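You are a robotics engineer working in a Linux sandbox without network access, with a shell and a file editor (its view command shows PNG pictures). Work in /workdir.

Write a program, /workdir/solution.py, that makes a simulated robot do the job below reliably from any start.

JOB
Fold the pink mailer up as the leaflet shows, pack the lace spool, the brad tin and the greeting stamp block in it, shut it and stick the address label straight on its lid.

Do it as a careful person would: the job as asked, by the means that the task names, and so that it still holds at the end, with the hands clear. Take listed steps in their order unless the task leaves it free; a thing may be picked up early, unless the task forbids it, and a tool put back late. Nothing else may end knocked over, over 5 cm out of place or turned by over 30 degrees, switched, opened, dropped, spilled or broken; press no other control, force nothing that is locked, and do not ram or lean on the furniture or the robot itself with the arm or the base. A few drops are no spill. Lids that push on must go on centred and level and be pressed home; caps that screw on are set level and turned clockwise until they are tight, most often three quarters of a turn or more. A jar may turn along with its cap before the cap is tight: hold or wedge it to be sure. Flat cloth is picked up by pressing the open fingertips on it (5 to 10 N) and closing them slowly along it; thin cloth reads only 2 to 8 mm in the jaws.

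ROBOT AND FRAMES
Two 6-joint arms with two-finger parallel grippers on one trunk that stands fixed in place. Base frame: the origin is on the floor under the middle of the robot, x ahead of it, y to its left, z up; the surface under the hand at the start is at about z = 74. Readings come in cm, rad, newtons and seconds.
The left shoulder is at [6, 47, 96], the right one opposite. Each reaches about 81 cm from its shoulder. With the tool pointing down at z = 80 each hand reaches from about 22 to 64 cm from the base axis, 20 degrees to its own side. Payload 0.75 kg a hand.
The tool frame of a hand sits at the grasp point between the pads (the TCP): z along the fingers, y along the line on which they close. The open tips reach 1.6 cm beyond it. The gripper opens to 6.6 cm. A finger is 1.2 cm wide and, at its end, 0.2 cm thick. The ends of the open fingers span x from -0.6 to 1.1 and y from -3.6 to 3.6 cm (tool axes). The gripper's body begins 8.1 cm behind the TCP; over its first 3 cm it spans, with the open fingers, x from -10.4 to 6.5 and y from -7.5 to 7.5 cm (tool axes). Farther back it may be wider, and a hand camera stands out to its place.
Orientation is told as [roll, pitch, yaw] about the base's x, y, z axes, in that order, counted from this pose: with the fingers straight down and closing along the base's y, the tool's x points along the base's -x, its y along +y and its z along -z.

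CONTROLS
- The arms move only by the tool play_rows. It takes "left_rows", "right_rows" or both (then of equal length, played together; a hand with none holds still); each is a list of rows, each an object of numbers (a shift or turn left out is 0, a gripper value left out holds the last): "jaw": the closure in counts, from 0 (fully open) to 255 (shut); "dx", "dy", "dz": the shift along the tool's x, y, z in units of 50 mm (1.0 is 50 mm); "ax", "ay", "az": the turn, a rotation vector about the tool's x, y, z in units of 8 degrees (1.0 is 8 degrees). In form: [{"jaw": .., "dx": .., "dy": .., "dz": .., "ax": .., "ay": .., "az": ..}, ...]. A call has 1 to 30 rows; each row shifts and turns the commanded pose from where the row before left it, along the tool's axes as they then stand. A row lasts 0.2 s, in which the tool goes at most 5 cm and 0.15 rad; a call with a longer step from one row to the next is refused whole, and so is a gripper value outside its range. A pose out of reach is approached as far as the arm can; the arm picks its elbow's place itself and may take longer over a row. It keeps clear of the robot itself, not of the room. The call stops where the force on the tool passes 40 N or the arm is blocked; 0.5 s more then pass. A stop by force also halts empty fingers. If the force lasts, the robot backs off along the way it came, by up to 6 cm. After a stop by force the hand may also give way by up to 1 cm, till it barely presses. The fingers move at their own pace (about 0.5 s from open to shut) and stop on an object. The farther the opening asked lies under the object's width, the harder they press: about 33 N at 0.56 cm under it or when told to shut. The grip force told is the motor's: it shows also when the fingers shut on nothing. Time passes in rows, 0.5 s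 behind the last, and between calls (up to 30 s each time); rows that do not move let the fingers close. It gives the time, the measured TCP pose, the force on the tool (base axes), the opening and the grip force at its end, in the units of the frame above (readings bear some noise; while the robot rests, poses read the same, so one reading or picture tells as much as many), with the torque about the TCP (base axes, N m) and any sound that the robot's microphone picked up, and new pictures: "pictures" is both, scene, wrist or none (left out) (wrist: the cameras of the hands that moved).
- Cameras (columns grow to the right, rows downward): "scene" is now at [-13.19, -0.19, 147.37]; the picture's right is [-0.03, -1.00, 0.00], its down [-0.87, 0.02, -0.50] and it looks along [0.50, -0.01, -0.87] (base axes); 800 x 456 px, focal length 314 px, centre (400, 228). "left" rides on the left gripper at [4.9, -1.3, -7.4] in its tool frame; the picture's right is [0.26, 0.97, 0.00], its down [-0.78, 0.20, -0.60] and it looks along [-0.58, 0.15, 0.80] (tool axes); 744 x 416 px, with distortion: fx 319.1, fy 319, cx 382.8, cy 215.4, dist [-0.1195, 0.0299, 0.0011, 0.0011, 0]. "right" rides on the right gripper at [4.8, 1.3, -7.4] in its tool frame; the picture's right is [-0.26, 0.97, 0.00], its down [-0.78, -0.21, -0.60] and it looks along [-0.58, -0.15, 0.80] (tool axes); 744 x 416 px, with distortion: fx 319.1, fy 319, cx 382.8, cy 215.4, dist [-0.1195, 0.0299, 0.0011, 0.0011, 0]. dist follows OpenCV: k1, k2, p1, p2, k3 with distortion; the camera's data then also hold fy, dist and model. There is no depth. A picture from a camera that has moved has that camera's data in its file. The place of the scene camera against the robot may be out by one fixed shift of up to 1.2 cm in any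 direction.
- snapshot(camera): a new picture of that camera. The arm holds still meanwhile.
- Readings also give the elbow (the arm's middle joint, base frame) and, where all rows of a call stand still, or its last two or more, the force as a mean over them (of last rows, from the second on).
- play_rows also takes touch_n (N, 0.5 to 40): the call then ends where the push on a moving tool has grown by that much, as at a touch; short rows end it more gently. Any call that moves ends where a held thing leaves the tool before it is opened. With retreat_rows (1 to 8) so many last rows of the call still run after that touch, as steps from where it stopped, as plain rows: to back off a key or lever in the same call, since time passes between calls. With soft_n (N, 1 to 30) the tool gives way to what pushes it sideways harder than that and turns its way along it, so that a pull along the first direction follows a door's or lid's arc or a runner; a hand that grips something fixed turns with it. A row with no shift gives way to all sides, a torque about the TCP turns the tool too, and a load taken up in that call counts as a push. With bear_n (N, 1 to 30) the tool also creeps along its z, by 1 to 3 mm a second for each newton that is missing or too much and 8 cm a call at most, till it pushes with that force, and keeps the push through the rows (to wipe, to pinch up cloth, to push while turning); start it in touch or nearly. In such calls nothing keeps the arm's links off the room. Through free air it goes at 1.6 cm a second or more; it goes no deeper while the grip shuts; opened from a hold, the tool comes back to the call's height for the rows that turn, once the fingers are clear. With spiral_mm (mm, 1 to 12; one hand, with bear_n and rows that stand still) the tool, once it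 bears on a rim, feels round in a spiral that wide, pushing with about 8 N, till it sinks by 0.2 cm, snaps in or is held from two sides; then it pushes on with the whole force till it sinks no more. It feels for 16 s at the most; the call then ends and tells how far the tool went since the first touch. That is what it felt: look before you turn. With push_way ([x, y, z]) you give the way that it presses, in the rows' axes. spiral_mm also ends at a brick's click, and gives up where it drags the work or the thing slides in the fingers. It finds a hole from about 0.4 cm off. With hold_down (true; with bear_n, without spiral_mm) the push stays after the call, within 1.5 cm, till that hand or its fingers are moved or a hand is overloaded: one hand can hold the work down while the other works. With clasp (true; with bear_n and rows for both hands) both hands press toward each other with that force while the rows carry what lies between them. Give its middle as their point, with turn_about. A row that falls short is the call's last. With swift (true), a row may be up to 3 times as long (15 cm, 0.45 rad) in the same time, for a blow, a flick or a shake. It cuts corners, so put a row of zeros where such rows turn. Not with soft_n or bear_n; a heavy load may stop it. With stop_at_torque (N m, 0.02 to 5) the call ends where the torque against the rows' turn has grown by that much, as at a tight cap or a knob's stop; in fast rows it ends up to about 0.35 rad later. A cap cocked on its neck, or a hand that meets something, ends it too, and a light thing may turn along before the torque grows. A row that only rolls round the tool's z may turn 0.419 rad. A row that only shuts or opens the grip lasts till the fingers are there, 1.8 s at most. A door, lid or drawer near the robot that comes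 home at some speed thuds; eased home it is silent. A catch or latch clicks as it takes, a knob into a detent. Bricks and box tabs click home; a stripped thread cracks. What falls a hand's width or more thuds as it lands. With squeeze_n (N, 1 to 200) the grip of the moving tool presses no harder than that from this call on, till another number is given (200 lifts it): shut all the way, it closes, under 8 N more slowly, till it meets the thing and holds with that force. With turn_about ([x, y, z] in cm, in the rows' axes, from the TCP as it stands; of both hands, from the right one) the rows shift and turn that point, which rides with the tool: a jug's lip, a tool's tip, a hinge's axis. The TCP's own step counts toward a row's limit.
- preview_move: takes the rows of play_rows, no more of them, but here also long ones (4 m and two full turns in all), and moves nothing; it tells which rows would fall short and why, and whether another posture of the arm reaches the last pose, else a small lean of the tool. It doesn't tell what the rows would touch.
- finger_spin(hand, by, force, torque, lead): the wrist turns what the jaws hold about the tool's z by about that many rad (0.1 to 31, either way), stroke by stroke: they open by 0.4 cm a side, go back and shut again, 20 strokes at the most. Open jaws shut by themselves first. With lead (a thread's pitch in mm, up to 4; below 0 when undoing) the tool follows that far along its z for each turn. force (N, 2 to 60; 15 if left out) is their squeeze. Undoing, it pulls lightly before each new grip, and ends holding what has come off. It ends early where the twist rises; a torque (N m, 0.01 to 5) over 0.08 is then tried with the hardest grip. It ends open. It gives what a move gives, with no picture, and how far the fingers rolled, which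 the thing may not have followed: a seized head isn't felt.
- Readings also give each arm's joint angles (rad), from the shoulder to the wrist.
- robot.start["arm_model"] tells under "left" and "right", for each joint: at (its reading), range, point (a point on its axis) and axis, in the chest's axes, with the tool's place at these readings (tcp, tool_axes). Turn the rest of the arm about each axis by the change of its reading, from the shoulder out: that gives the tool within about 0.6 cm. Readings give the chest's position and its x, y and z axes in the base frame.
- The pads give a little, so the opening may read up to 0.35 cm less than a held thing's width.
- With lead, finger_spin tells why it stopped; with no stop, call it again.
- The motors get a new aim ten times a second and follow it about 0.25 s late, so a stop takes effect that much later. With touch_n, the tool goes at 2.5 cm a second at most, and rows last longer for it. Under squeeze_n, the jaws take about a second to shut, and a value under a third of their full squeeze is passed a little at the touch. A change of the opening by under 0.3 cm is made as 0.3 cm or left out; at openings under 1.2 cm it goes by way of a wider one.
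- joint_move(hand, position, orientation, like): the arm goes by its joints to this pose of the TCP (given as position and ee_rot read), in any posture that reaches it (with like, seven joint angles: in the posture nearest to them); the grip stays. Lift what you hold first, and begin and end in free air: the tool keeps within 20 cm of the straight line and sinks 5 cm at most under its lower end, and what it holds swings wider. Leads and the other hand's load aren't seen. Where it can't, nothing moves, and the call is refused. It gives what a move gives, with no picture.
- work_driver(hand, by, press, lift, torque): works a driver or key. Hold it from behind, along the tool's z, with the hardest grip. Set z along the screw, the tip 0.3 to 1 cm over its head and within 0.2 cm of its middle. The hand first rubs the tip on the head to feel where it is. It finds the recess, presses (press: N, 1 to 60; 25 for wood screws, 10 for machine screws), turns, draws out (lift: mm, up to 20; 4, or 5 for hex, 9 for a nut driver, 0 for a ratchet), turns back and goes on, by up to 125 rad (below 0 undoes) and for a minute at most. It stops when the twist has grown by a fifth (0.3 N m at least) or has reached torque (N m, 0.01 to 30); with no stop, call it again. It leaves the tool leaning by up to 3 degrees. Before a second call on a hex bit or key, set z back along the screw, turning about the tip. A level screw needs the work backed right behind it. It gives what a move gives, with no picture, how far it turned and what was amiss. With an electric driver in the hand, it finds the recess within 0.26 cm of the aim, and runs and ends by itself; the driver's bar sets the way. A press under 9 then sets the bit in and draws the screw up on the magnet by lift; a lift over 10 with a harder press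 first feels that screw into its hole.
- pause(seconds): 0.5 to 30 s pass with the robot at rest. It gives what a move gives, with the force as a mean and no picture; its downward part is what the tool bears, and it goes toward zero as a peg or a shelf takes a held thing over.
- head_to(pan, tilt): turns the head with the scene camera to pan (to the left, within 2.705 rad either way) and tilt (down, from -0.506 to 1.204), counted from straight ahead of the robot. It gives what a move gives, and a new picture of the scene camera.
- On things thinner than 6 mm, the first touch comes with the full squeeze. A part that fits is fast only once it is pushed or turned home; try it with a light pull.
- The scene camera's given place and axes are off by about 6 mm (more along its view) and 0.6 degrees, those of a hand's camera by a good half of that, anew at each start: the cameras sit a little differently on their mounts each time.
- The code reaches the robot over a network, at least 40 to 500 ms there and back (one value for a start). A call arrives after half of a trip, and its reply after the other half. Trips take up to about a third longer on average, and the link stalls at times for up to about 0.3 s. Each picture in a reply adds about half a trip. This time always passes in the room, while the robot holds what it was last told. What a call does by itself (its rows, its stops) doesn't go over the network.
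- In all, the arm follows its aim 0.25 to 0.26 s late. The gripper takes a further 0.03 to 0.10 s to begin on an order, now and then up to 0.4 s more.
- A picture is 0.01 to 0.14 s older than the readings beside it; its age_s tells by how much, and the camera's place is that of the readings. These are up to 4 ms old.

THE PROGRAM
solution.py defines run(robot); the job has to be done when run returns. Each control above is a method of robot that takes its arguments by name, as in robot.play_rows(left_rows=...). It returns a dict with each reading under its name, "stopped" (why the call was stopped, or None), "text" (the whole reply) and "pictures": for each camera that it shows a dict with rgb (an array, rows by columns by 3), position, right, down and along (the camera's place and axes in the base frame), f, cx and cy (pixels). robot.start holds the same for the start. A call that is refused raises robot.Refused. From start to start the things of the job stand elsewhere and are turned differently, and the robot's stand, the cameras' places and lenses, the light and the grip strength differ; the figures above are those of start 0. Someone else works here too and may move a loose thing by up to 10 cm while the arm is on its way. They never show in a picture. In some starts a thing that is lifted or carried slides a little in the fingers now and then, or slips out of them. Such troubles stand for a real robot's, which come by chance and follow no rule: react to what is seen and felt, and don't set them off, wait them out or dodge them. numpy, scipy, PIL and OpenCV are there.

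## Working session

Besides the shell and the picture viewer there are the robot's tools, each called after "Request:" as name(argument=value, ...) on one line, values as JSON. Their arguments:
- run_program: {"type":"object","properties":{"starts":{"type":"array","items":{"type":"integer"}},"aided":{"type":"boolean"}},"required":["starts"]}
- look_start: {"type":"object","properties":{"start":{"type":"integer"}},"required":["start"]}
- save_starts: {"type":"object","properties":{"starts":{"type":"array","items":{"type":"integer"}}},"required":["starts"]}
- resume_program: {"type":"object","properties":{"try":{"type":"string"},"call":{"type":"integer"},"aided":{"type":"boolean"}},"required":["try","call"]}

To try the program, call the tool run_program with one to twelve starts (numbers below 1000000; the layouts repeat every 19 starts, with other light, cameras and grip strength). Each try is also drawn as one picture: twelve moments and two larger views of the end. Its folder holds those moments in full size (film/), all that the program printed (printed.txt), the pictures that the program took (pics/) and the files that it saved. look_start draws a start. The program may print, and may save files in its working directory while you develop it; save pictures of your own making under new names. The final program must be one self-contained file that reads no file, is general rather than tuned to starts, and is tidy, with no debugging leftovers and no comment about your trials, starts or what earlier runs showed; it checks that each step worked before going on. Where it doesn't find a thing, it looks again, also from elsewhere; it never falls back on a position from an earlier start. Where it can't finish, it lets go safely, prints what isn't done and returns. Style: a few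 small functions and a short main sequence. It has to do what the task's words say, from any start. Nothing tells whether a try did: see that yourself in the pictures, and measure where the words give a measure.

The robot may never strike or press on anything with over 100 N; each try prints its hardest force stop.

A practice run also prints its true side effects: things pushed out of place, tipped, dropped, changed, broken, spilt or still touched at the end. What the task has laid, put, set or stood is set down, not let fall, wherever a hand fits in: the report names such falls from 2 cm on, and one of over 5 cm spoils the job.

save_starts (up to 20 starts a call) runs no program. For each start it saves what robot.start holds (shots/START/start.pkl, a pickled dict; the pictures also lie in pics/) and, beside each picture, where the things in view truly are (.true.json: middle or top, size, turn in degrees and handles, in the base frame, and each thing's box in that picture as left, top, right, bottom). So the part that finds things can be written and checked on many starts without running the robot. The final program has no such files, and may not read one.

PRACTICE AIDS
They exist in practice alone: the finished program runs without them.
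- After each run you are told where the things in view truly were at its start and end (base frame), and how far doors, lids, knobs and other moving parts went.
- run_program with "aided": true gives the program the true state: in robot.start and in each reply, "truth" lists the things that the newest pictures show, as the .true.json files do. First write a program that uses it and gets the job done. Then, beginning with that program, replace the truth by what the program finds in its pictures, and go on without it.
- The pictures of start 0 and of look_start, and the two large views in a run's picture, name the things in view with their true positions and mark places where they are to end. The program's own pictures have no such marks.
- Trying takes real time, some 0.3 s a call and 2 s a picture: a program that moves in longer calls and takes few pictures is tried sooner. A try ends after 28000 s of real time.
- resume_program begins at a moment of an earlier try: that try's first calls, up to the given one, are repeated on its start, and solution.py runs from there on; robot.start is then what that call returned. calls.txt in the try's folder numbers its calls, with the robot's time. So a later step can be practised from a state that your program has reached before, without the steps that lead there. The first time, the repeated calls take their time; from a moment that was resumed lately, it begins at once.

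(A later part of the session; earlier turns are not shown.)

```bash
cd /workdir && wc -l src/*.py && cat dev/mk3.sh && cat dev/aid2.py && cat /tmp/s.sh /tmp/b.sh
```

```text
  196 src/a_geometry.py
  174 src/b_rig.py
   90 src/c_mailer.py
  143 src/d_sight.py
   51 src/d_things.py
  271 src/e_fold.py
   77 src/e_pack.py
   67 src/e_shut.py
   69 src/e_tag.py
   94 src/f_job.py
  220 src/g_steps.py
    9 src/h_run.py
 1461 total
# usage: sh dev/mk3.sh 'code for go(job)' [RUN CALL]
cd /workdir; cat src/[a-g]_*.py dev/aid2.py > solution.py
python3 - "$@" >> solution.py <<'EOP'
import sys,pickle,textwrap
a=sys.argv
if len(a)>2: print('N0=%s\nSTATE=%r'%(a[3],pickle.load(open(f'runs/{a[2]}/states.pkl','rb'))[int(a[3])]))
else: print('N0=0;STATE=None')
print(f'''
def go(job):
    L,R='left','right'
{textwrap.indent(a[1],'    ')}
def run(robot):
    job=DevJob(robot,STATE,N0)
    try: go(job)
    except Exception:
        import traceback;say(traceback.format_exc()[-900:])
    job.tap.save()
''')
EOP
python3 -c "compile(open('solution.py').read(),'s','exec')"


import pickle, os
np.set_printoptions(precision=2,suppress=True,linewidth=170)
LOG=open('out.txt','w')
def say(*a): print(*a,file=LOG,flush=True)
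def tidy(t):
    import re
    return re.sub(r'-0(?![.\d])','0',re.sub(r' +',' ',t).replace('[ ','[').replace('. ',' ').replace(' ]',']').replace('.]',']')).replace('travel.travel','tr')
def short(n): return ''.join(w[0] for w in n.split())
class Tap:
    """logs calls and stores the job's state after each"""
    def __init__(s,robot,n=0): s._r=robot;s.start=robot.start;s.Refused=robot.Refused;s.n=n;s.states={};s.job=None;s.log=[];s.last='';s.ang={};s.shown={};s.b0=0;s.things={}
    def see(s,r):
        out=''
        for t in r.get('truth',[]):
            n={'greeting stamp block':'stamp block','address label':'label'}.get(t['name'],t['name'])
            if n in('stamp block','brad tin','lace spool','label'):
                v=vec(*t['centre'][:2],t['centre'][2]-t['size'][2]/2,t['yaw'])
                if n not in s.things or abs(v-s.things[n])@[1,1,1,.05]>.25: out+=f" {n.split()[-1]}{v.round(1)}t{t['tilt']:.0f}"
                s.things[n]=v
        return out
    def keep(s):
        if s.job: s.states[s.n]=pickle.dumps(dict(arms={h:{**a.__dict__,'aim':tuple(a.aim)} for h,a in s.job.rig.arms.items()},box=s.job.box.__dict__,ang=s.ang,things=s.things,job={k:v for k,v in s.job.__dict__.items() if k not in('rig','box','tap','pinned')}))
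    def save(s):
        s.keep();pickle.dump(s.states,open('states.pkl','wb'));pickle.dump(s.log,open('log.pkl','wb'));pickle.dump(LOOKED,open('looks.pkl','wb'))
    def __getattr__(s,name):
        def f(**k):
            import traceback
            r=getattr(s._r,name)(**k);s.n+=1;job=s.job
            if name=='snapshot':
                s.shot=r;s.keep();return r
            st=[f.name for f in traceback.extract_stack()[:-1] if f.name not in('play','move','run','f','<module>','<lambda>','carry_out','go','_run_code')][-2:]
            out=f'{s.n} '+'.'.join(st)
            for h in HANDS:
                a=job.rig.arms[h];a.read(r)
                if h+'_rows' in k:
                    p,R=a.true_pose();F=job.box.frame(h)
                    out+=f' {h[0]} {F.local(p+R@[.25,0,1.6]).round(1)} e{((p-a.aim.p)@F.axes).round(1)} F{(a.force@F.axes).round(0)} w{a.gap:.1f}'+(f'/{r[h+"_finger_force"]:.0f}' if r.get(h+'_finger_force',0)>3 and a.gap>.3 else '')
            for t in r.get('truth',[]):
                if 'now' in t: s.ang[t['name'][12:]]=t['now']
                if t['name']=='pink mailer': s.ang['box']=[*t['centre'][:2],t['yaw'],t['tilt']]
            mv=s.see(r)
            an=' '.join(f'{short(n)}={v:.0f}' for n,v in s.ang.items() if n!='box' and abs(v-getattr(s,'shown',{}).get(n,0))>1.5)
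            s.shown={**getattr(s,'shown',{}),**{n:v for n,v in s.ang.items() if n!='box' and abs(v-getattr(s,'shown',{}).get(n,0))>1.5}}
            b=np.array(s.ang.get('box',[0]*4))
            if abs(b-getattr(s,'b0',0)).dot([1,1,.3,.3])>.4: an+=f' box{b.round(1)}';s.b0=b
            snd=[l for l in r['text'].split('\n') if 'sound' in l or 'hear' in l or 'click' in l or 'out of reach' in l]
            say(tidy(out),'|',tidy(an+mv),(r['stopped'] or '')[:80],*r.get('hits',[]),*snd)
            s.log.append(dict(r=r,n=s.n,ang=dict(s.ang),told={h:a.told for h,a in job.rig.arms.items()},hands=[h for h in HANDS if h+'_rows' in k]))
            if (r['stopped'] and 'left the tool' not in r['stopped']) or 'out of reach' in r['text']:
                for h in HANDS:
                    if h+'_rows' in k or r['stopped']: job.rig.arms[h].stop()
            s.keep();return r
        return f
LOOKED=[]
class DevJob(Job):
    def __init__(s,robot,state=None,n=0):
        s.tap=Tap(robot,n);Job.__init__(s,s.tap);s.tap.job=s;s.retries=0
        if state:
            st=pickle.loads(state);s.box.__dict__=st['box'];s.tap.ang=st['ang'];s.tap.things=st['things'];s.__dict__.update(st['job'])
            for h in HANDS: s.rig.arms[h].__dict__={**st['arms'][h],'aim':Aim(*st['arms'][h]['aim'])}
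        s.tap.see(robot.start)
    def view(s,hand):
        v=Job.view(s,hand);pic=dict(s.tap.shot['pictures'][hand]);pic['rgb']=cv2.imencode('.jpg',pic['rgb'],[1,97])[1]
        LOOKED.append(dict(n=s.tap.n,hand=hand,pic=pic,arms={h:{**a.__dict__,'aim':None} for h,a in s.rig.arms.items()},box=pickle.dumps(s.box.__dict__),unsure=dict(s.unsure),ang=dict(s.tap.ang),things=dict(s.tap.things)))
        s.views=(getattr(s,'_v',[])+[v]);s._v=s.views;del s.views;return v
    def look(s,hands=None):
        s._v=[];big=[n for n,v in s.unsure.items() if v>3]
        try: return Job.look(s,hands)
        finally:
            T=s.tap.ang;e=''
            if 'box' in T: e=f"{(s.box.place-T['box'][:3]).round(1)} "+' '.join(f'{short(n)}={v:.0f}/{T.get(n,0):.0f}' for n,v in s.box.angles.items() if n in big or abs(v-T.get(n,0))>(1 if n=='back wall' else 8))
            else: e=f'{s.box.place.round(1)} '+' '.join(f'{short(n)}={s.box.angles[n]:.0f}' for n in big)
            say(f'  {s.tap.n} look',''.join(v.arm.hand[0] for v in s._v),f'a{agreement(s._v,s.box):.2f}',tidy(e));s._v=[]
    def glance(s,hand,name,near,span):
        r=Job.glance(s,hand,name,near,span);s._v=[]
        say(f'  {s.tap.n} glance',name,r and tidy(str((s.things[name]-s.tap.things.get(name,0)).round(1))));return r
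    def note(s,*a): say('  note',*a)
_keep=Tap.keep
def keep(s):
    v=s.job.__dict__.pop('_v',[]) if s.job else [];_keep(s)
    if s.job: s.job._v=v
Tap.keep=keep
_print=print
def steps(job,a=0,b=99):
    global print
    def print(*x,**k):
        _print(*x,**k)
        if not k: _print('!!',*x,file=LOG,flush=True)
    for k,step in list(enumerate(STEPS))[a:b]:
        say(f'== {k} {step[0]} from call {job.tap.n}')
        if not carry_out(job,*step): print('NOT DONE',step[0]);return
    say(f'== end at call {job.tap.n}')
# summary of a run: steps, looks, troubles
cd /workdir; for d in ${@:-$(ls -dt runs/*_start* | head -1)}; do echo $d; grep -E "^(==|!!|  |Trace|[A-Za-z]*Error)|stopped|reach" $d/out.txt | cut -c1-170; done
cd /workdir; d=$(ls -dt runs/*_start* | head -1); [ -n "$1" ] && d=runs/$1; echo $d; grep -v -E "^[0-9]+ (tr |travel.restate|[a-z_.]*wait).*\| *$" $d/out.txt | sed -E "s/ (spool|tin|block)\[[^]]*\]t[0-4]\b//g" | cut -c1-200 | tail -n ${2:-200}
```

```bash
cd /workdir && cat src/a_geometry.py src/b_rig.py
```

```text
"""Folds a mailer box from its flat blank, packs three things in it, shuts it and labels it."""
import re
from collections import namedtuple

import cv2
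import numpy as np
from scipy.ndimage import map_coordinates
from scipy.optimize import least_squares
from scipy.spatial.transform import Rotation

TABLE = 74.0
OPEN = 6.6
HANDS = ('left', 'right')
OTHER = {'left': 'right', 'right': 'left'}
SIGN = {'left': -1, 'right': 1}

Aim = namedtuple('Aim', 'p R gap')


class Failed(Exception):
    """A step could not be done."""


def require(condition, trouble):
    if not condition:
        raise Failed(trouble)


# ---------------------------------------------------------------- geometry

def vec(*v):
    return np.array(v, float)


def unit(v):
    return np.asarray(v, float) / np.linalg.norm(v)


def sin(degrees):
    return np.sin(np.radians(degrees))


def cos(degrees):
    return np.cos(np.radians(degrees))


def turn(rotvec):
    return cv2.Rodrigues(np.asarray(rotvec, float))[0]


def rotvec(R):
    return Rotation.from_matrix(R).as_rotvec()


def rot_y(a):
    c, s = np.cos(a), np.sin(a)
    return np.array([[c, 0, s], [0, 1, 0], [-s, 0, c]])


def rot_z(a):
    c, s = np.cos(a), np.sin(a)
    return np.array([[c, -s, 0], [s, c, 0], [0, 0, 1]])


def wrap(a, period=2 * np.pi):
    return (a + period / 2) % period - period / 2


def down(x=0, y=0):
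    """The direction of fingers that point down and lean, tip first, by so many degrees toward x and y."""
    return unit([np.tan(np.radians(x)), np.tan(np.radians(y)), -1])


class Frame:
    """An origin and three axes, possibly mirrored, in which places for a hand are told."""

    def __init__(self, origin, axes):
        self.origin, self.axes = np.asarray(origin, float), axes

    def point(self, p):
        return self.origin + np.asarray(p, float) @ self.axes.T

    def local(self, p):
        return (np.asarray(p, float) - self.origin) @ self.axes

    def aim(self, tip, along, camera, gap, finger=None):
        """The tool pose with the fingers along a direction and the hand camera on a given side.

        The tip of the finger on the side `finger`, else the point between both tips, comes to `tip`."""
        z = unit(self.axes @ along)
        y = unit(np.cross(z, self.axes @ camera))
        R = np.column_stack([np.cross(y, z), y, z])
        which = 0 if finger is None else np.sign(y @ self.axes @ finger)
        return Aim(self.point(tip) - R @ vec(.25, which * gap / 2, 1.6), R, gap)


BASE = Frame([0, 0, 0], np.eye(3))


def level(place):
    """The frame of a thing that stands at (x, y, z, yaw)."""
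    return Frame(place[:3], rot_z(np.radians(place[3])))


def shifted(aim, x=0, y=0, z=0):
    return aim._replace(p=aim.p + vec(x, y, z))


def raised(aim, height):
    """The aim with the fingertips at least so far over the table."""
    return shifted(aim, z=max(0, TABLE + height + 1.6 - aim.p[2]))


# ---------------------------------------------------------------- the arms

JOINT_LOW = vec(-3.054, -1.815, .2, -3.054, -1.83, -3.054)
JOINT_HIGH = vec(3.054, 1.22, 3.1, 3.054, 2.199, 3.054)
STIFFNESS = vec(80, 280, 270, 60, 120, 10)
UPPER_ARM, FOREARM, HAND_LENGTH = vec(5.95, 0, 30), 30.0, 19.97


def shoulder(hand):
    return vec(6, -47 * SIGN[hand], 96)


def easy_aim(hand, tip, lean, gap=0):
    """Fingertips at a place, with the hand in the plane of the arm and leaning back toward the shoulder."""
    away = unit((tip - shoulder(hand)) * [1, 1, 0])
    return BASE.aim(tip, sin(lean) * away - vec(0, 0, cos(lean)), -away, gap)


def arm_chain(hand, q):
    """Elbow, wrist, tool point, tool axes and the six joint axes."""
    m = SIGN[hand]
    R1 = rot_z(m * q[0])
    R2 = R1 @ rot_y(q[1])
    R3 = R2 @ rot_y(q[2])
    R4 = R3 @ rot_z(m * q[3])
    R5 = R4 @ rot_y(q[4])
    R6 = R5 @ rot_z(m * q[5])
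    elbow = shoulder(hand) + R2 @ UPPER_ARM
    wrist = elbow + R3[:, 2] * FOREARM
    axes = [m * R1[:, 2], R1[:, 1], R1[:, 1], m * R3[:, 2], R4[:, 1], m * R5[:, 2]]
    return elbow, wrist, wrist + R6[:, 2] * HAND_LENGTH, R6, np.array(axes)


def forward(hand, q):
    return arm_chain(hand, q)[2:4]


def inverse(hand, p, R):
    """Joint angles for a tool pose, or None where it is out of reach."""
    m, upper = SIGN[hand], np.linalg.norm(UPPER_ARM)
    w = p - HAND_LENGTH * R[:, 2] - shoulder(hand)
    bend = (w @ w - upper ** 2 - FOREARM ** 2) / (2 * upper * FOREARM)
    if abs(bend) > 1:
        return None
    bend, crank = np.arccos(bend), np.arctan2(UPPER_ARM[0], UPPER_ARM[2])
    waist = np.arctan2(w[1], w[0])
    lift = np.arctan2(np.hypot(w[0], w[1]), w[2]) - crank
    lift -= np.arctan2(FOREARM * np.sin(bend), upper + FOREARM * np.cos(bend))
    M = (rot_z(waist) @ rot_y(lift + bend + crank)).T @ R
    q = vec(m * waist, lift, bend + crank, m * np.arctan2(M[1, 2], M[0, 2]),
            np.arccos(np.clip(M[2, 2], -1, 1)), m * np.arctan2(M[2, 1], -M[2, 0]))
    return q if (q > JOINT_LOW).all() and (q < JOINT_HIGH).all() else None


def pushing(hand, aim, force):
    """The aim beyond a touch at which the soft joints press there with the fingertips with a force (N)."""
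    q = inverse(hand, aim.p, aim.R)
    if q is None:
        return aim
    elbow, wrist, p, R, axes = arm_chain(hand, q)
    levers = p + 1.6 * R[:, 2] - np.array([shoulder(hand), shoulder(hand), elbow, wrist, wrist, wrist])
    return Aim(*forward(hand, q + (np.cross(levers / 100, force) * axes).sum(1) / STIFFNESS), aim.gap)


def gravity_load(hand, q):
    """Rough torque (N m) that the arm's weight puts on each joint."""
    elbow, wrist, _, R, axes = arm_chain(hand, q)
    pivots = np.array([shoulder(hand), shoulder(hand), elbow, wrist, wrist, wrist])
    load = np.zeros(6)
    for centre, mass, last in (((pivots[0] + elbow) / 2, .8, 2), ((elbow + wrist) / 2, .7, 3),
                               (wrist + 8 * R[:, 2], .9, 6)):
        arm = (centre - pivots[:last]) / 100
        load[:last] += 9.81 * mass * (arm[:, 0] * axes[:last, 1] - arm[:, 1] * axes[:last, 0])
    return load


def hand_parts(gap):
    """Points all over the two fingers, the rail, the motor and the camera of a hand, in its tool frame."""
    across, out, depth = np.mgrid[-1:1:3j, 0:1:2j, 0:9.7:20j].reshape(3, -1)
    thickness = gap / 2 + out * np.minimum(.2 + .32 * depth, 2.6)
    fingers = [np.column_stack([.25 + across * (.45 + .27 * depth), s * thickness, 1.6 - depth]) for s in (-1, 1)]
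    blocks = (-3, 3, -7.5, 7.5, -12, -8.1), (-10.4, -3, -2.6, 2.6, -15, -10), (3, 6.5, -3.6, 3.6, -11, -6.8)
    return fingers + [np.mgrid[a:b:6j, c:d:11j, e:f:2j].reshape(3, -1).T for a, b, c, d, e, f in blocks]


# ---------------------------------------------------------------- moving

FRICTION = np.radians([.14, .9, .46, .13, .24, .16])
SAG = np.radians([0, -.165, -.06, -.5, -.6, 0])
FINGERS_DOWN = np.diag([-1., 1, -1])


def jaw(gap):
    return round(255 * (1 - gap / OPEN))


class Arm:
    """One arm: its calibration, where it is meant to be, and the pose that its motors were told."""

    def __init__(self, hand, reading):
        self.hand = hand
        self.offset, self.flex, self.mount, self.shift = np.zeros(6), np.zeros(6), np.zeros(6), np.zeros(3)
        self.way, self.bias = np.zeros(6), np.zeros(6)
        self.read(reading)
        self.aim = Aim(*self.true_pose(), OPEN)
        self.stop()

    def read(self, reading):
        R = Rotation.from_euler('xyz', reading[self.hand + '_ee_rot']).as_matrix() @ FINGERS_DOWN
        self.pose = np.array(reading[self.hand + '_position']), R
        self.q = inverse(self.hand, *self.pose)
        if self.q is None:
            self.q = np.delete(reading[self.hand + '_joint angles'], 2)
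        self.force = np.array(reading[self.hand + '_ft_force'])
        self.gap = reading[self.hand + '_gripper_width']

    def stop(self, keep_aim=False):
        """After a stop the motors hold about the pose that was reached."""
        self.told, self.exact = forward(self.hand, self.q + .65 * SAG * gravity_load(self.hand, self.q)), False
        if not keep_aim:
            self.q_aim, self.aim = self.q.copy(), Aim(*self.true_pose(), self.aim.gap)

    def true_pose(self, q=None):
        q = self.q if q is None else q
        p, R = forward(self.hand, q + self.offset + self.flex * gravity_load(self.hand, q))
        return p + self.shift, R

    def body(self):
        """Convex parts, as points, that cover the hand and the forearm."""
        (p, R), (elbow, wrist, *_) = self.true_pose(), arm_chain(self.hand, self.q)
        ball = np.mgrid[-4:4:2j, -4:4:2j, -4:4:2j].reshape(3, -1).T
        links = [np.vstack([a + ball, b + ball]) for a, b in ((p - 13 * R[:, 2], wrist), (wrist, elbow))]
        return [p + part @ R.T for part in hand_parts(self.gap)] + links

    def joints(self, aim):
        """The joint readings at which the tool truly is at aim, or None."""
        q = inverse(self.hand, aim.p - self.shift, aim.R)
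        return None if q is None else q - self.offset - self.flex * gravity_load(self.hand, q)

    def row(self, aim, slack):
        """The row that takes the tool on to aim, with the joints' sag and (unless slack) friction allowed for."""
        q = self.joints(aim)
        if not slack:
            self.way = np.clip(self.way + (q - self.q_aim) / np.radians(.1), -1, 1)
        p, R = forward(self.hand, q + self.way * FRICTION + SAG * gravity_load(self.hand, q) + self.bias)
        shift, spin = self.told[1].T @ (p - self.told[0]), rotvec(self.told[1].T @ R)
        spin *= min(1, .148 / max(np.linalg.norm(spin), 1e-9))
        shift *= min(1, 4.9 / max(np.linalg.norm(shift), 1e-9))
        self.told = self.told[0] + self.told[1] @ shift, self.told[1] @ turn(spin)
        self.q_aim, self.aim = q, aim
        values = [*shift / 5, *np.degrees(spin) / 8, jaw(aim.gap)]
        return dict(zip(('dx', 'dy', 'dz', 'ax', 'ay', 'az', 'jaw'), map(float, values)))

    def line(self, aims, step, start=None):
        """Straight pieces through the aims, at most step cm a row."""
        path = [start or self.aim]
        for b in aims:
            a = path[-1]
            spin = rotvec(a.R.T @ b.R)
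            n = int(np.ceil(max(np.linalg.norm(b.p - a.p) / step, np.linalg.norm(spin) / min(.12, .08 * step), .1)))
            path += [Aim(a.p + (b.p - a.p) * t, a.R @ turn(spin * t), b.gap) for t in np.arange(1, n + 1) / n]
        return path[1:]

    def arc(self, start, aim):
        """The way to an aim on which the joints turn evenly; for long moves in free air."""
        a, b = inverse(self.hand, *start[:2]), inverse(self.hand, *aim[:2])
        if a is None or b is None:
            raise Failed(f'a place is out of the {self.hand} arm\'s reach')
        for n in range(1, 200):
            poses = [forward(self.hand, a + (b - a) * t) for t in np.linspace(0, 1, n + 1)]
            if all(np.linalg.norm(u[0] - v[0]) < 3.5 and np.linalg.norm(rotvec(u[1].T @ v[1])) < .125
                   for u, v in zip(poses, poses[1:])):
                return [Aim(p, R, aim.gap) for p, R in poses[1:]]


class Rig:
    """Both arms, moved in true coordinates."""

    def __init__(self, robot):
        self.robot = robot
        self.arms = {hand: Arm(hand, robot.start) for hand in HANDS}
        self.reply, self.clicks = robot.start, 0

    def take(self, reply):
        self.reply = reply
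        self.clicks += sum(line.count('click') for line in reply['text'].splitlines() if line.startswith('heard'))
        for arm in self.arms.values():
            arm.read(reply)

    def play(self, paths, free=False, slack=False, **options):
        """Plays paths (hand: aims, one a row). Tells whether they ran to their end."""
        n, done = max(map(len, paths.values())), 0
        if any(self.arms[hand].joints(aim) is None for hand in paths for aim in paths[hand]):
            raise Failed('a place is out of reach')
        before = {hand: arm.q for hand, arm in self.arms.items()}
        while done < n:
            rows = {hand + '_rows': [self.arms[hand].row(path[min(i, len(path) - 1)], slack)
                                     for i in range(done, min(n, done + 30))] for hand, path in paths.items()}
            self.take(self.robot.play_rows(**rows, **options))
            stopped = self.reply['stopped'] or ''
            if 'left the tool' in stopped:
                done += int(re.search(r'row (\d+)', stopped)[1]) - 1
                paths = {hand: paths.get(hand, [arm.aim]) for hand, arm in self.arms.items()}
                for arm in self.arms.values():
                    arm.stop(keep_aim=True)
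            elif stopped or 'out of reach' in self.reply['text']:
                for hand in HANDS if stopped else paths:
                    self.arms[hand].stop()
                return False
            else:
                done += 30
        for hand in paths if free else ():
            arm = self.arms[hand]
            arm.bias += .3 * np.clip(arm.q_aim - arm.q, -.015, .015) * (abs(arm.q - before[hand]) > .015) * arm.exact
        return True

    def move(self, hand, *aims, step=1.5, **options):
        return self.play({hand: self.arms[hand].line(aims, step)}, **options)

    def both(self, aims, step=1.5, **options):
        """Moves both hands in step through their lists of aims."""
        paths = {hand: self.arms[hand].line(aims[hand], step) for hand in HANDS}
        n = max(map(len, paths.values()))
        return self.play({hand: [path[i * len(path) // n] for i in range(n)] for hand, path in paths.items()}, **options)

    def grip(self, hand, gap, squeeze=200):
        """Opens or shuts the fingers and tells the opening that they come to."""
        self.arms[hand].aim = self.arms[hand].aim._replace(gap=gap)
        for _ in range(3):
            self.take(self.robot.play_rows(**{hand + '_rows': [{'jaw': jaw(gap)}]}, squeeze_n=squeeze))
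            if not self.reply['stopped']:
                break
            for arm in self.arms.values():
                arm.stop()
        return self.arms[hand].gap

    def wait(self, seconds):
        self.take(self.robot.pause(seconds=seconds))

    def restate(self, hand):
        """Tells the motors their pose outright, since rows only count on from the last one."""
        arm = self.arms[hand]
        angles = Rotation.from_matrix(arm.told[1] @ FINGERS_DOWN).as_euler('xyz')
        self.take(self.robot.joint_move(hand=hand, position=arm.told[0].tolist(), orientation=angles.tolist(),
                                        like=np.insert(arm.q, 2, 0).tolist()))
        arm.exact = True

    def travel(self, hand, aim, height):
        """Goes up till the fingers are height cm over the table, across, and down to aim."""
        arm = self.arms[hand]
        up, over = raised(arm.aim, height), raised(aim, height)
        if not arm.exact:
            self.move(hand, up, step=3)
            self.restate(hand)
        path = arm.line([up], 3) + arm.arc(up, over) + [over] + arm.line([aim], 2, start=over)
        if not self.play({hand: path}, free=True):
            raise Failed(f'the {hand} arm was stopped on its way')
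```

```bash
cd /workdir && cat src/c_mailer.py src/d_sight.py src/d_things.py
```

```text
# ---------------------------------------------------------------- the mailer

CARD = .3
HALF_WIDTH, HALF_DEPTH, WALL = 9.33, 5.65, 6.33
EAR_X, EAR, SIDE_END, TOP_END, INNER_END = 9.0, 5.26, 15.65, 16.3, 22.45
LID_Y, TUCK_Y, WING_X = 11.94, 22.94, 8.22

Panel = namedtuple('Panel', 'parent pivot axis outline')


def blank_panels():
    """The blank lying flat, x to the right and y toward the lid. Angles count toward the shut box."""
    def mirrored(half):
        return half + [(-x, y) for x, y in reversed(half)]

    def both_ends(half):
        return half + [(x, -y) for x, y in reversed(half)]

    panels = {
        'base': Panel(None, (0, 0), (1, 0), mirrored([(HALF_WIDTH, -HALF_DEPTH), (HALF_WIDTH, HALF_DEPTH)])),
        'front wall': Panel('base', (0, -HALF_DEPTH), (-1, 0), mirrored([(EAR_X, -11.98), (EAR_X, -HALF_DEPTH)])),
        'back wall': Panel('base', (0, HALF_DEPTH), (1, 0), mirrored([(EAR_X, HALF_DEPTH), (EAR_X, LID_Y)])),
        'lid': Panel('back wall', (0, LID_Y), (1, 0), mirrored([(WING_X, LID_Y), (WING_X, TUCK_Y)])),
        'tuck flap': Panel('lid', (0, TUCK_Y), (1, 0),
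                           mirrored([(7.75, TUCK_Y), (7.75, 26.6), (7.2, 28), (5.75, 28.57)]))}
    ear = [(EAR_X, 5.9), (EAR_X + EAR, 5.9), (EAR_X + EAR, 10.17), (11.63, 11.66), (EAR_X, 11.66)]
    wing = [(WING_X, 12.2), (10.58, 13.04), (12.51, 15.09), (13.6, 16.9), (13.6, 20.37), (WING_X, 22.25)]
    for hand, s in SIGN.items():
        for name, parent, x, outline in (
                ('front ear', 'front wall', EAR_X, [(x, -y) for x, y in reversed(ear)]),
                ('back ear', 'back wall', EAR_X, ear),
                ('outer wall', 'base', HALF_WIDTH, both_ends([(HALF_WIDTH, -5.65), (SIDE_END, -5.65)])),
                ('wall top', hand + ' outer wall', SIDE_END, both_ends([(SIDE_END, -5.4), (TOP_END, -5.4)])),
                ('inner wall', hand + ' wall top', TOP_END, both_ends([(TOP_END, -5.4), (INNER_END, -5.11)])),
                ('lid wing', 'lid', WING_X, wing)):
            panels[f'{hand} {name}'] = Panel(parent, (s * x, 0), (0, -s), [(s * u, y) for u, y in outline][::s])
    return panels


PANELS = blank_panels()


def along_outline(outline, step=.5):
    """Evenly spread points on a closed outline, each with a neighbour a little farther on."""
    pairs = []
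    for a, b in zip(np.array(outline, float), np.roll(outline, -1, 0)):
        n = max(1, int(np.linalg.norm(b - a) / step))
        pairs += [(a + (b - a) * t, a + (b - a) * (t + .1 / n)) for t in (np.arange(n) + .5) / n]
    return np.array(pairs)


CORNERS = {name: np.array(panel.outline, float) for name, panel in PANELS.items()}
RIMS = {name: along_outline(panel.outline) for name, panel in PANELS.items()}


class Mailer:
    """Where the mailer lies and how far each crease is folded (degrees)."""

    def __init__(self, x, y, yaw):
        self.place = vec(x, y, yaw)
        self.angles = {name: 0. for name in PANELS if name != 'base'}

    def frame(self, hand='right'):
        """The floor of the box on the table, with x toward the side of that hand."""
        return Frame([*self.place[:2], TABLE], rot_z(np.radians(self.place[2])) * [SIGN[hand], 1, 1])

    def panel(self, name, hand='right', angles=None):
        """The frame that carries a panel's flat coordinates (z = 0 in the middle of the card) to where it is."""
        angles = {**self.angles, **(angles or {})}
        origin, axes = np.zeros(3), np.eye(3)
        while name != 'base':
            pivot = vec(*PANELS[name].pivot, 0)
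            fold = turn(vec(*PANELS[name].axis, 0) * np.radians(angles[name]))
            origin, axes, name = pivot + fold @ (origin - pivot), fold @ axes, PANELS[name].parent
        floor = self.frame()
        return Frame(floor.point(origin + [0, 0, CARD / 2]), floor.axes @ axes * [SIGN[hand], 1, 1])

    def faces(self, shapes, eye):
        """Flat points of each panel, carried onto its face that is turned to an eye."""
        frames = {name: self.panel(name) for name in shapes}
        return [frame.point((0, 0, np.copysign(CARD / 2, frame.local(eye)[2]))) + shapes[name] @ frame.axes[:, :2].T
                for name, frame in frames.items()]

    def changed(self, names, change):
        """A copy with a change added to the place and to the named angles."""
        box = Mailer(*self.place + change[:3])
        box.angles = {**self.angles, **{name: self.angles[name] + by for name, by in zip(names, change[3:])}}
        return box


# ---------------------------------------------------------------- seeing the mailer

class View:
    """A picture from a hand, freed of distortion, with what each pixel says for or against the mailer."""

    def __init__(self, picture, arm, other):
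        K = np.array([[picture['f'], 0, picture['cx']], [0, picture['fy'], picture['cy']], [0, 0, 1]])
        height, width, _ = picture['rgb'].shape
        self.K = K + [[0, 0, 52], [0, 0, 32], [0, 0, 0]]
        maps = cv2.initUndistortRectifyMap(K, np.array(picture['dist'], float), None, self.K, (width + 104, height + 64), cv2.CV_32FC1)
        self.rgb = cv2.remap(picture['rgb'], *maps, cv2.INTER_LINEAR).astype(np.float32)
        self.arm, self.q, (p, R) = arm, arm.q, arm.pose
        self.mount = Frame(R.T @ (picture['position'] - p), R.T @ np.column_stack([picture[k] for k in ('right', 'down', 'along')]))
        self.locate()
        robot = self.cover(arm.body()[:2] + other.body(), convex=True) | (self.rgb.max(2) == 0)
        self.clear = cv2.dilate(robot, np.ones((13, 13))) == 0
        smooth = cv2.GaussianBlur(self.rgb, (0, 0), .8)
        self.pink, bright = smooth @ np.float32([1, -2, 1]) / (smooth.sum(2) + 30), smooth.max(2) > 75
        self.pink -= min(.05, np.percentile(self.pink[bright], 25))
        self.votes = np.clip((self.pink - .06) / .035, -1, 1) * (self.clear & (bright | (self.pink > .25)))

    def locate(self):
        """Works out where the camera was, by the arm's calibration."""
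        (p, R), error = self.arm.true_pose(self.q), self.arm.mount
        self.camera = Frame(p + R @ (self.mount.origin + error[:3]), R @ turn(error[3:]) @ self.mount.axes)

    def pixels(self, points):
        seen = self.camera.local(points)
        return seen[..., :2] / np.maximum(seen[..., 2:], .3) * self.K.diagonal()[:2] + self.K[:2, 2]

    def cover(self, shapes, convex=False):
        """The pixels that some polygons, or the hulls of some sets of points, take up."""
        mask = np.zeros(self.rgb.shape[:2], np.uint8)
        for shape in shapes:
            if convex:
                shape = shape[self.camera.local(shape)[:, 2] > .3]
            if len(shape):
                corners = np.int32(16 * np.clip(self.pixels(shape), -2e4, 2e4))
                cv2.fillPoly(mask, [cv2.convexHull(corners) if convex else corners], 1, shift=4)
        return mask

    def silhouette(self, box):
        return self.cover(box.faces(CORNERS, self.camera.origin))

    def rim(self, box):
        return self.pixels(np.vstack(box.faces(RIMS, self.camera.origin)))

    def edges(self, box, reach):
        """Pairs points of the mailer's expected silhouette with colour edges within some pixels of them."""
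        rim, mask = self.rim(box), self.silhouette(box)
        points, normals = rim[:, 0], (rim[:, 1] - rim[:, 0]) @ [[0, 1], [-1, 0]]
        normals /= np.linalg.norm(normals, axis=1, keepdims=True) + 1e-9
        normals *= np.where(sample(mask, points + 3 * normals) > .5, -1, 1)[:, None]
        steps = np.arange(-reach - 5, reach + 6)
        lines = points[:, None] + steps[:, None] * normals[:, None]
        pink, votes, inside = (sample(image, lines) for image in (self.pink, self.votes, mask))
        before, after = inside[:, reach + 2] > .5, inside[:, reach + 8:reach + 11].max(1) < .5
        outer = before & after & (abs(votes[:, [reach + 1, reach + 10]]).min(1) > .1)
        drop = pink[:, 4:-6] - pink[:, 6:-4]
        merit = np.minimum(drop, .05) * (votes[:, 1:-9] > .3) * (votes[:, 10:] < -.3) + .01 * drop
        best = np.clip((merit * np.exp(-.5 * (steps[5:-5] / reach) ** 2)).argmax(1), 1, 2 * reach - 1)
        rows = np.flatnonzero(outer & (merit[np.arange(len(best)), best] > .012))
        near = np.clip(best[rows, None] + np.arange(-2, 3), 0, 2 * reach)
        weights = np.maximum(drop[rows[:, None], near], 0) ** 2
        offsets = (weights * near).sum(1) / weights.sum(1) - reach
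        return Edges(rows, points[rows] + offsets[:, None] * normals[rows], normals[rows], outer.sum())

    def misses(self, box, edges):
        return ((self.rim(box)[edges.rows, 0] - edges.pixels) * edges.normals).sum(1)


Edges = namedtuple('Edges', 'rows pixels normals expected')


def sample(image, pixels):
    return map_coordinates(image, [pixels[..., 1], pixels[..., 0]], order=1, output=np.float32)


def agreement(views, box):
    """The share of the mailer's silhouette, where that can be seen, that lies on colour edges."""
    edges = [view.edges(box, 4) for view in views]
    hits = sum((abs(view.misses(box, found)) < 2.5).sum() for view, found in zip(views, edges))
    return hits / max(40, sum(found.expected for found in edges))


def search_mailer(views, box, span, spins):
    """Tries the mailer, folded as it is, at all places and turns about its last one; gives the best of them."""
    grid = np.mgrid[-span:span + 1, -span:span + 1, :1].reshape(3, -1).T
    inner = {name: .85 * rim[::4, 0] + .15 * rim[:, 0].mean(0) for name, rim in RIMS.items()}
    trials = []
    for spin in spins:
        points = np.vstack(box.changed((), vec(0, 0, spin)).faces(inner, views[0].camera.origin)) + grid[:, None]
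        votes = sum(sample(view.votes, view.pixels(points)) for view in views)
        score = np.minimum(votes, 3 * votes).sum(1)
        trials.append((score.max(), *grid[score.argmax(), :2], spin))
    return box.changed((), vec(*max(trials)[1:]))


def fit_mailer(views, box, spreads):
    """Fits the mailer's place and angles to the views: first by area, then by edges. Spreads tell how unsure the angles are."""
    names = list(spreads)
    scale = vec(1.5, 1.5, 5, *spreads.values())

    def merit(x):
        trial = box.changed(names, x * scale)
        return sum(view.votes[view.silhouette(trial) > 0].sum() for view in views) - 60 * x @ x

    def misses(x, edges, reach):
        trial = box.changed(names, x * scale)
        return np.concatenate([view.misses(trial, found) / max(1, reach / 4) for view, found in zip(views, edges)] + [x])
    x = np.zeros(len(scale))
    for steps in (np.linspace(-2, 2, 9), (-.5, -.25, 0, .25, .5)):
        for axis in np.eye(len(x))[[*range(3), *np.flatnonzero(scale > 5)]]:
            x = max((x + step * axis for step in steps), key=merit)
    for reach in (12, 8, 5, 4):
        edges = [view.edges(box.changed(names, x * scale), reach) for view in views]
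        x = least_squares(misses, x, args=(edges, reach), loss='cauchy', f_scale=1.2, max_nfev=5).x
    return box.changed(names, x * scale)


def calibrate(arms, views, blank):
    """Finds how the joints and cameras of both arms are off, and where the blank lies, from many views of it."""
    scale = np.concatenate([[3, 3, 10], *[np.repeat([.04, .007, .3, .007, .25], [6, 6, 3, 3, 3])] * 2])

    def apply(x):
        for arm, values in zip(arms, (x * scale)[3:].reshape(2, -1)):
            arm.offset, arm.flex, arm.mount, arm.shift = np.split(values, [6, 12, 18])
        for view in views:
            view.locate()
        return blank.changed((), x * scale)

    def misses(x, edges, reach):
        rim = np.vstack(apply(x).faces(RIMS, views[0].camera.origin))[:, 0]
        return np.concatenate([((view.pixels(rim[found.rows]) - found.pixels) * found.normals).sum(1) * 2 / reach
                               for view, found in zip(views, edges)] + [x])
    edges = [view.edges(fit_mailer([view], search_mailer([view], blank, 7, range(-9, 10, 3)), {}), 8) for view in views]
    x = np.zeros(len(scale))
    for reach in (16, 8, 4, 4):
        x = least_squares(misses, x, args=(edges, reach), loss='soft_l1', f_scale=.7, max_nfev=8).x
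        edges = [view.edges(apply(x), reach) for view in views]
    return apply(x)


# ---------------------------------------------------------------- seeing the small things

def ring(radius, n=12):
    return radius * np.exp(2j * np.pi * np.arange(n) / n)


def patch(width, *rows):
    return (np.linspace(-width / 2, width / 2, 15)[:, None] + 1j * vec(*rows)).ravel()


def oblong(width, depth):
    return np.array([complex(x * width, y * depth) / 2 for x, y in ((1, -1), (1, 1), (-1, 1), (-1, -1))])


Look = namedtuple('Look', 'bottom height outline yaws ink plain contrast')
LOOKS = {'lace spool': Look(74.5, 1.7, ring(2.1, 40), [0], ring(.25), ring(1.2), (.45, 9)),
         'brad tin': Look(74.5, 1.7, ring(1.95, 40), [0], ring(.25), ring(1.45), (-.03, .3)),
         'stamp block': Look(74.5, 1.7, oblong(4.4, 2.4), range(0, 180, 6), patch(3.2, -.2, 0, .2), patch(3.6, -.9, .9), (.2, 9)),
         'label': Look(82, 0, oblong(6, 8.5), range(0, 360, 4), patch(3.8, -2.9, -2.2), patch(3.8, -1.3, 2.6), (.12, 9))}


def spot(view, name, ground, span):
    """Looks for the top of a thing within span cm of the origin of a frame that it lies in. Gives (x, y, yaw) there, or None."""
    look, half = LOOKS[name], span + 6.5
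    x, y = np.mgrid[-half:half:.1, -half:half:.1]
    pixels = np.float32(view.pixels(ground.point(np.dstack([x, y, 0 * x + look.height]))))
    light = cv2.GaussianBlur(np.log(cv2.remap(view.rgb, pixels, None, cv2.INTER_LINEAR) + 10), (0, 0), 1)
    slope = ((np.gradient(light, axis=0) + 1j * np.gradient(light, axis=1)) ** 2).mean(2) * (sample(view.clear, pixels) > .5)
    light = light.mean(2)
    rim, onward = (along_outline(np.column_stack([look.outline.real, look.outline.imag]), .35) @ [1, 1j]).T
    normals = -np.exp(-2j * np.angle(onward - rim))

    def best(centre, reach, step, yaws, softness):
        edges = slope / (abs(slope) + softness ** 2)
        places = centre + np.mgrid[-reach:reach:step, -reach:reach:step].reshape(2, -1).T @ [1, 1j]
        trials = []
        for yaw in yaws:
            spin = np.exp(1j * np.radians(yaw))

            def under(image, points):
                at = (places[:, None] + points * spin + half * (1 + 1j)) * 10 + .5 + .5j
                return image[at.real.astype(int), at.imag.astype(int)]
            contrast = under(light, look.plain).mean(1) - under(light, look.ink).mean(1)
            score = (under(edges, rim) @ normals / spin ** 2).real / len(rim) - 3 * abs(contrast - np.clip(contrast, *look.contrast))
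            trials.append((score.max(), places[score.argmax()], yaw))
        return max(trials, key=lambda trial: trial[0])
    _, centre, yaw = best(0, span, .2, look.yaws, .04)
    _, centre, yaw = best(centre, .3, .04, yaw + np.arange(-4, 4.1, .5) * (len(look.yaws) > 1), .12)
    return vec(centre.real, centre.imag, yaw) if best(centre, .05, .05, [yaw], .03)[0] > .68 else None
```

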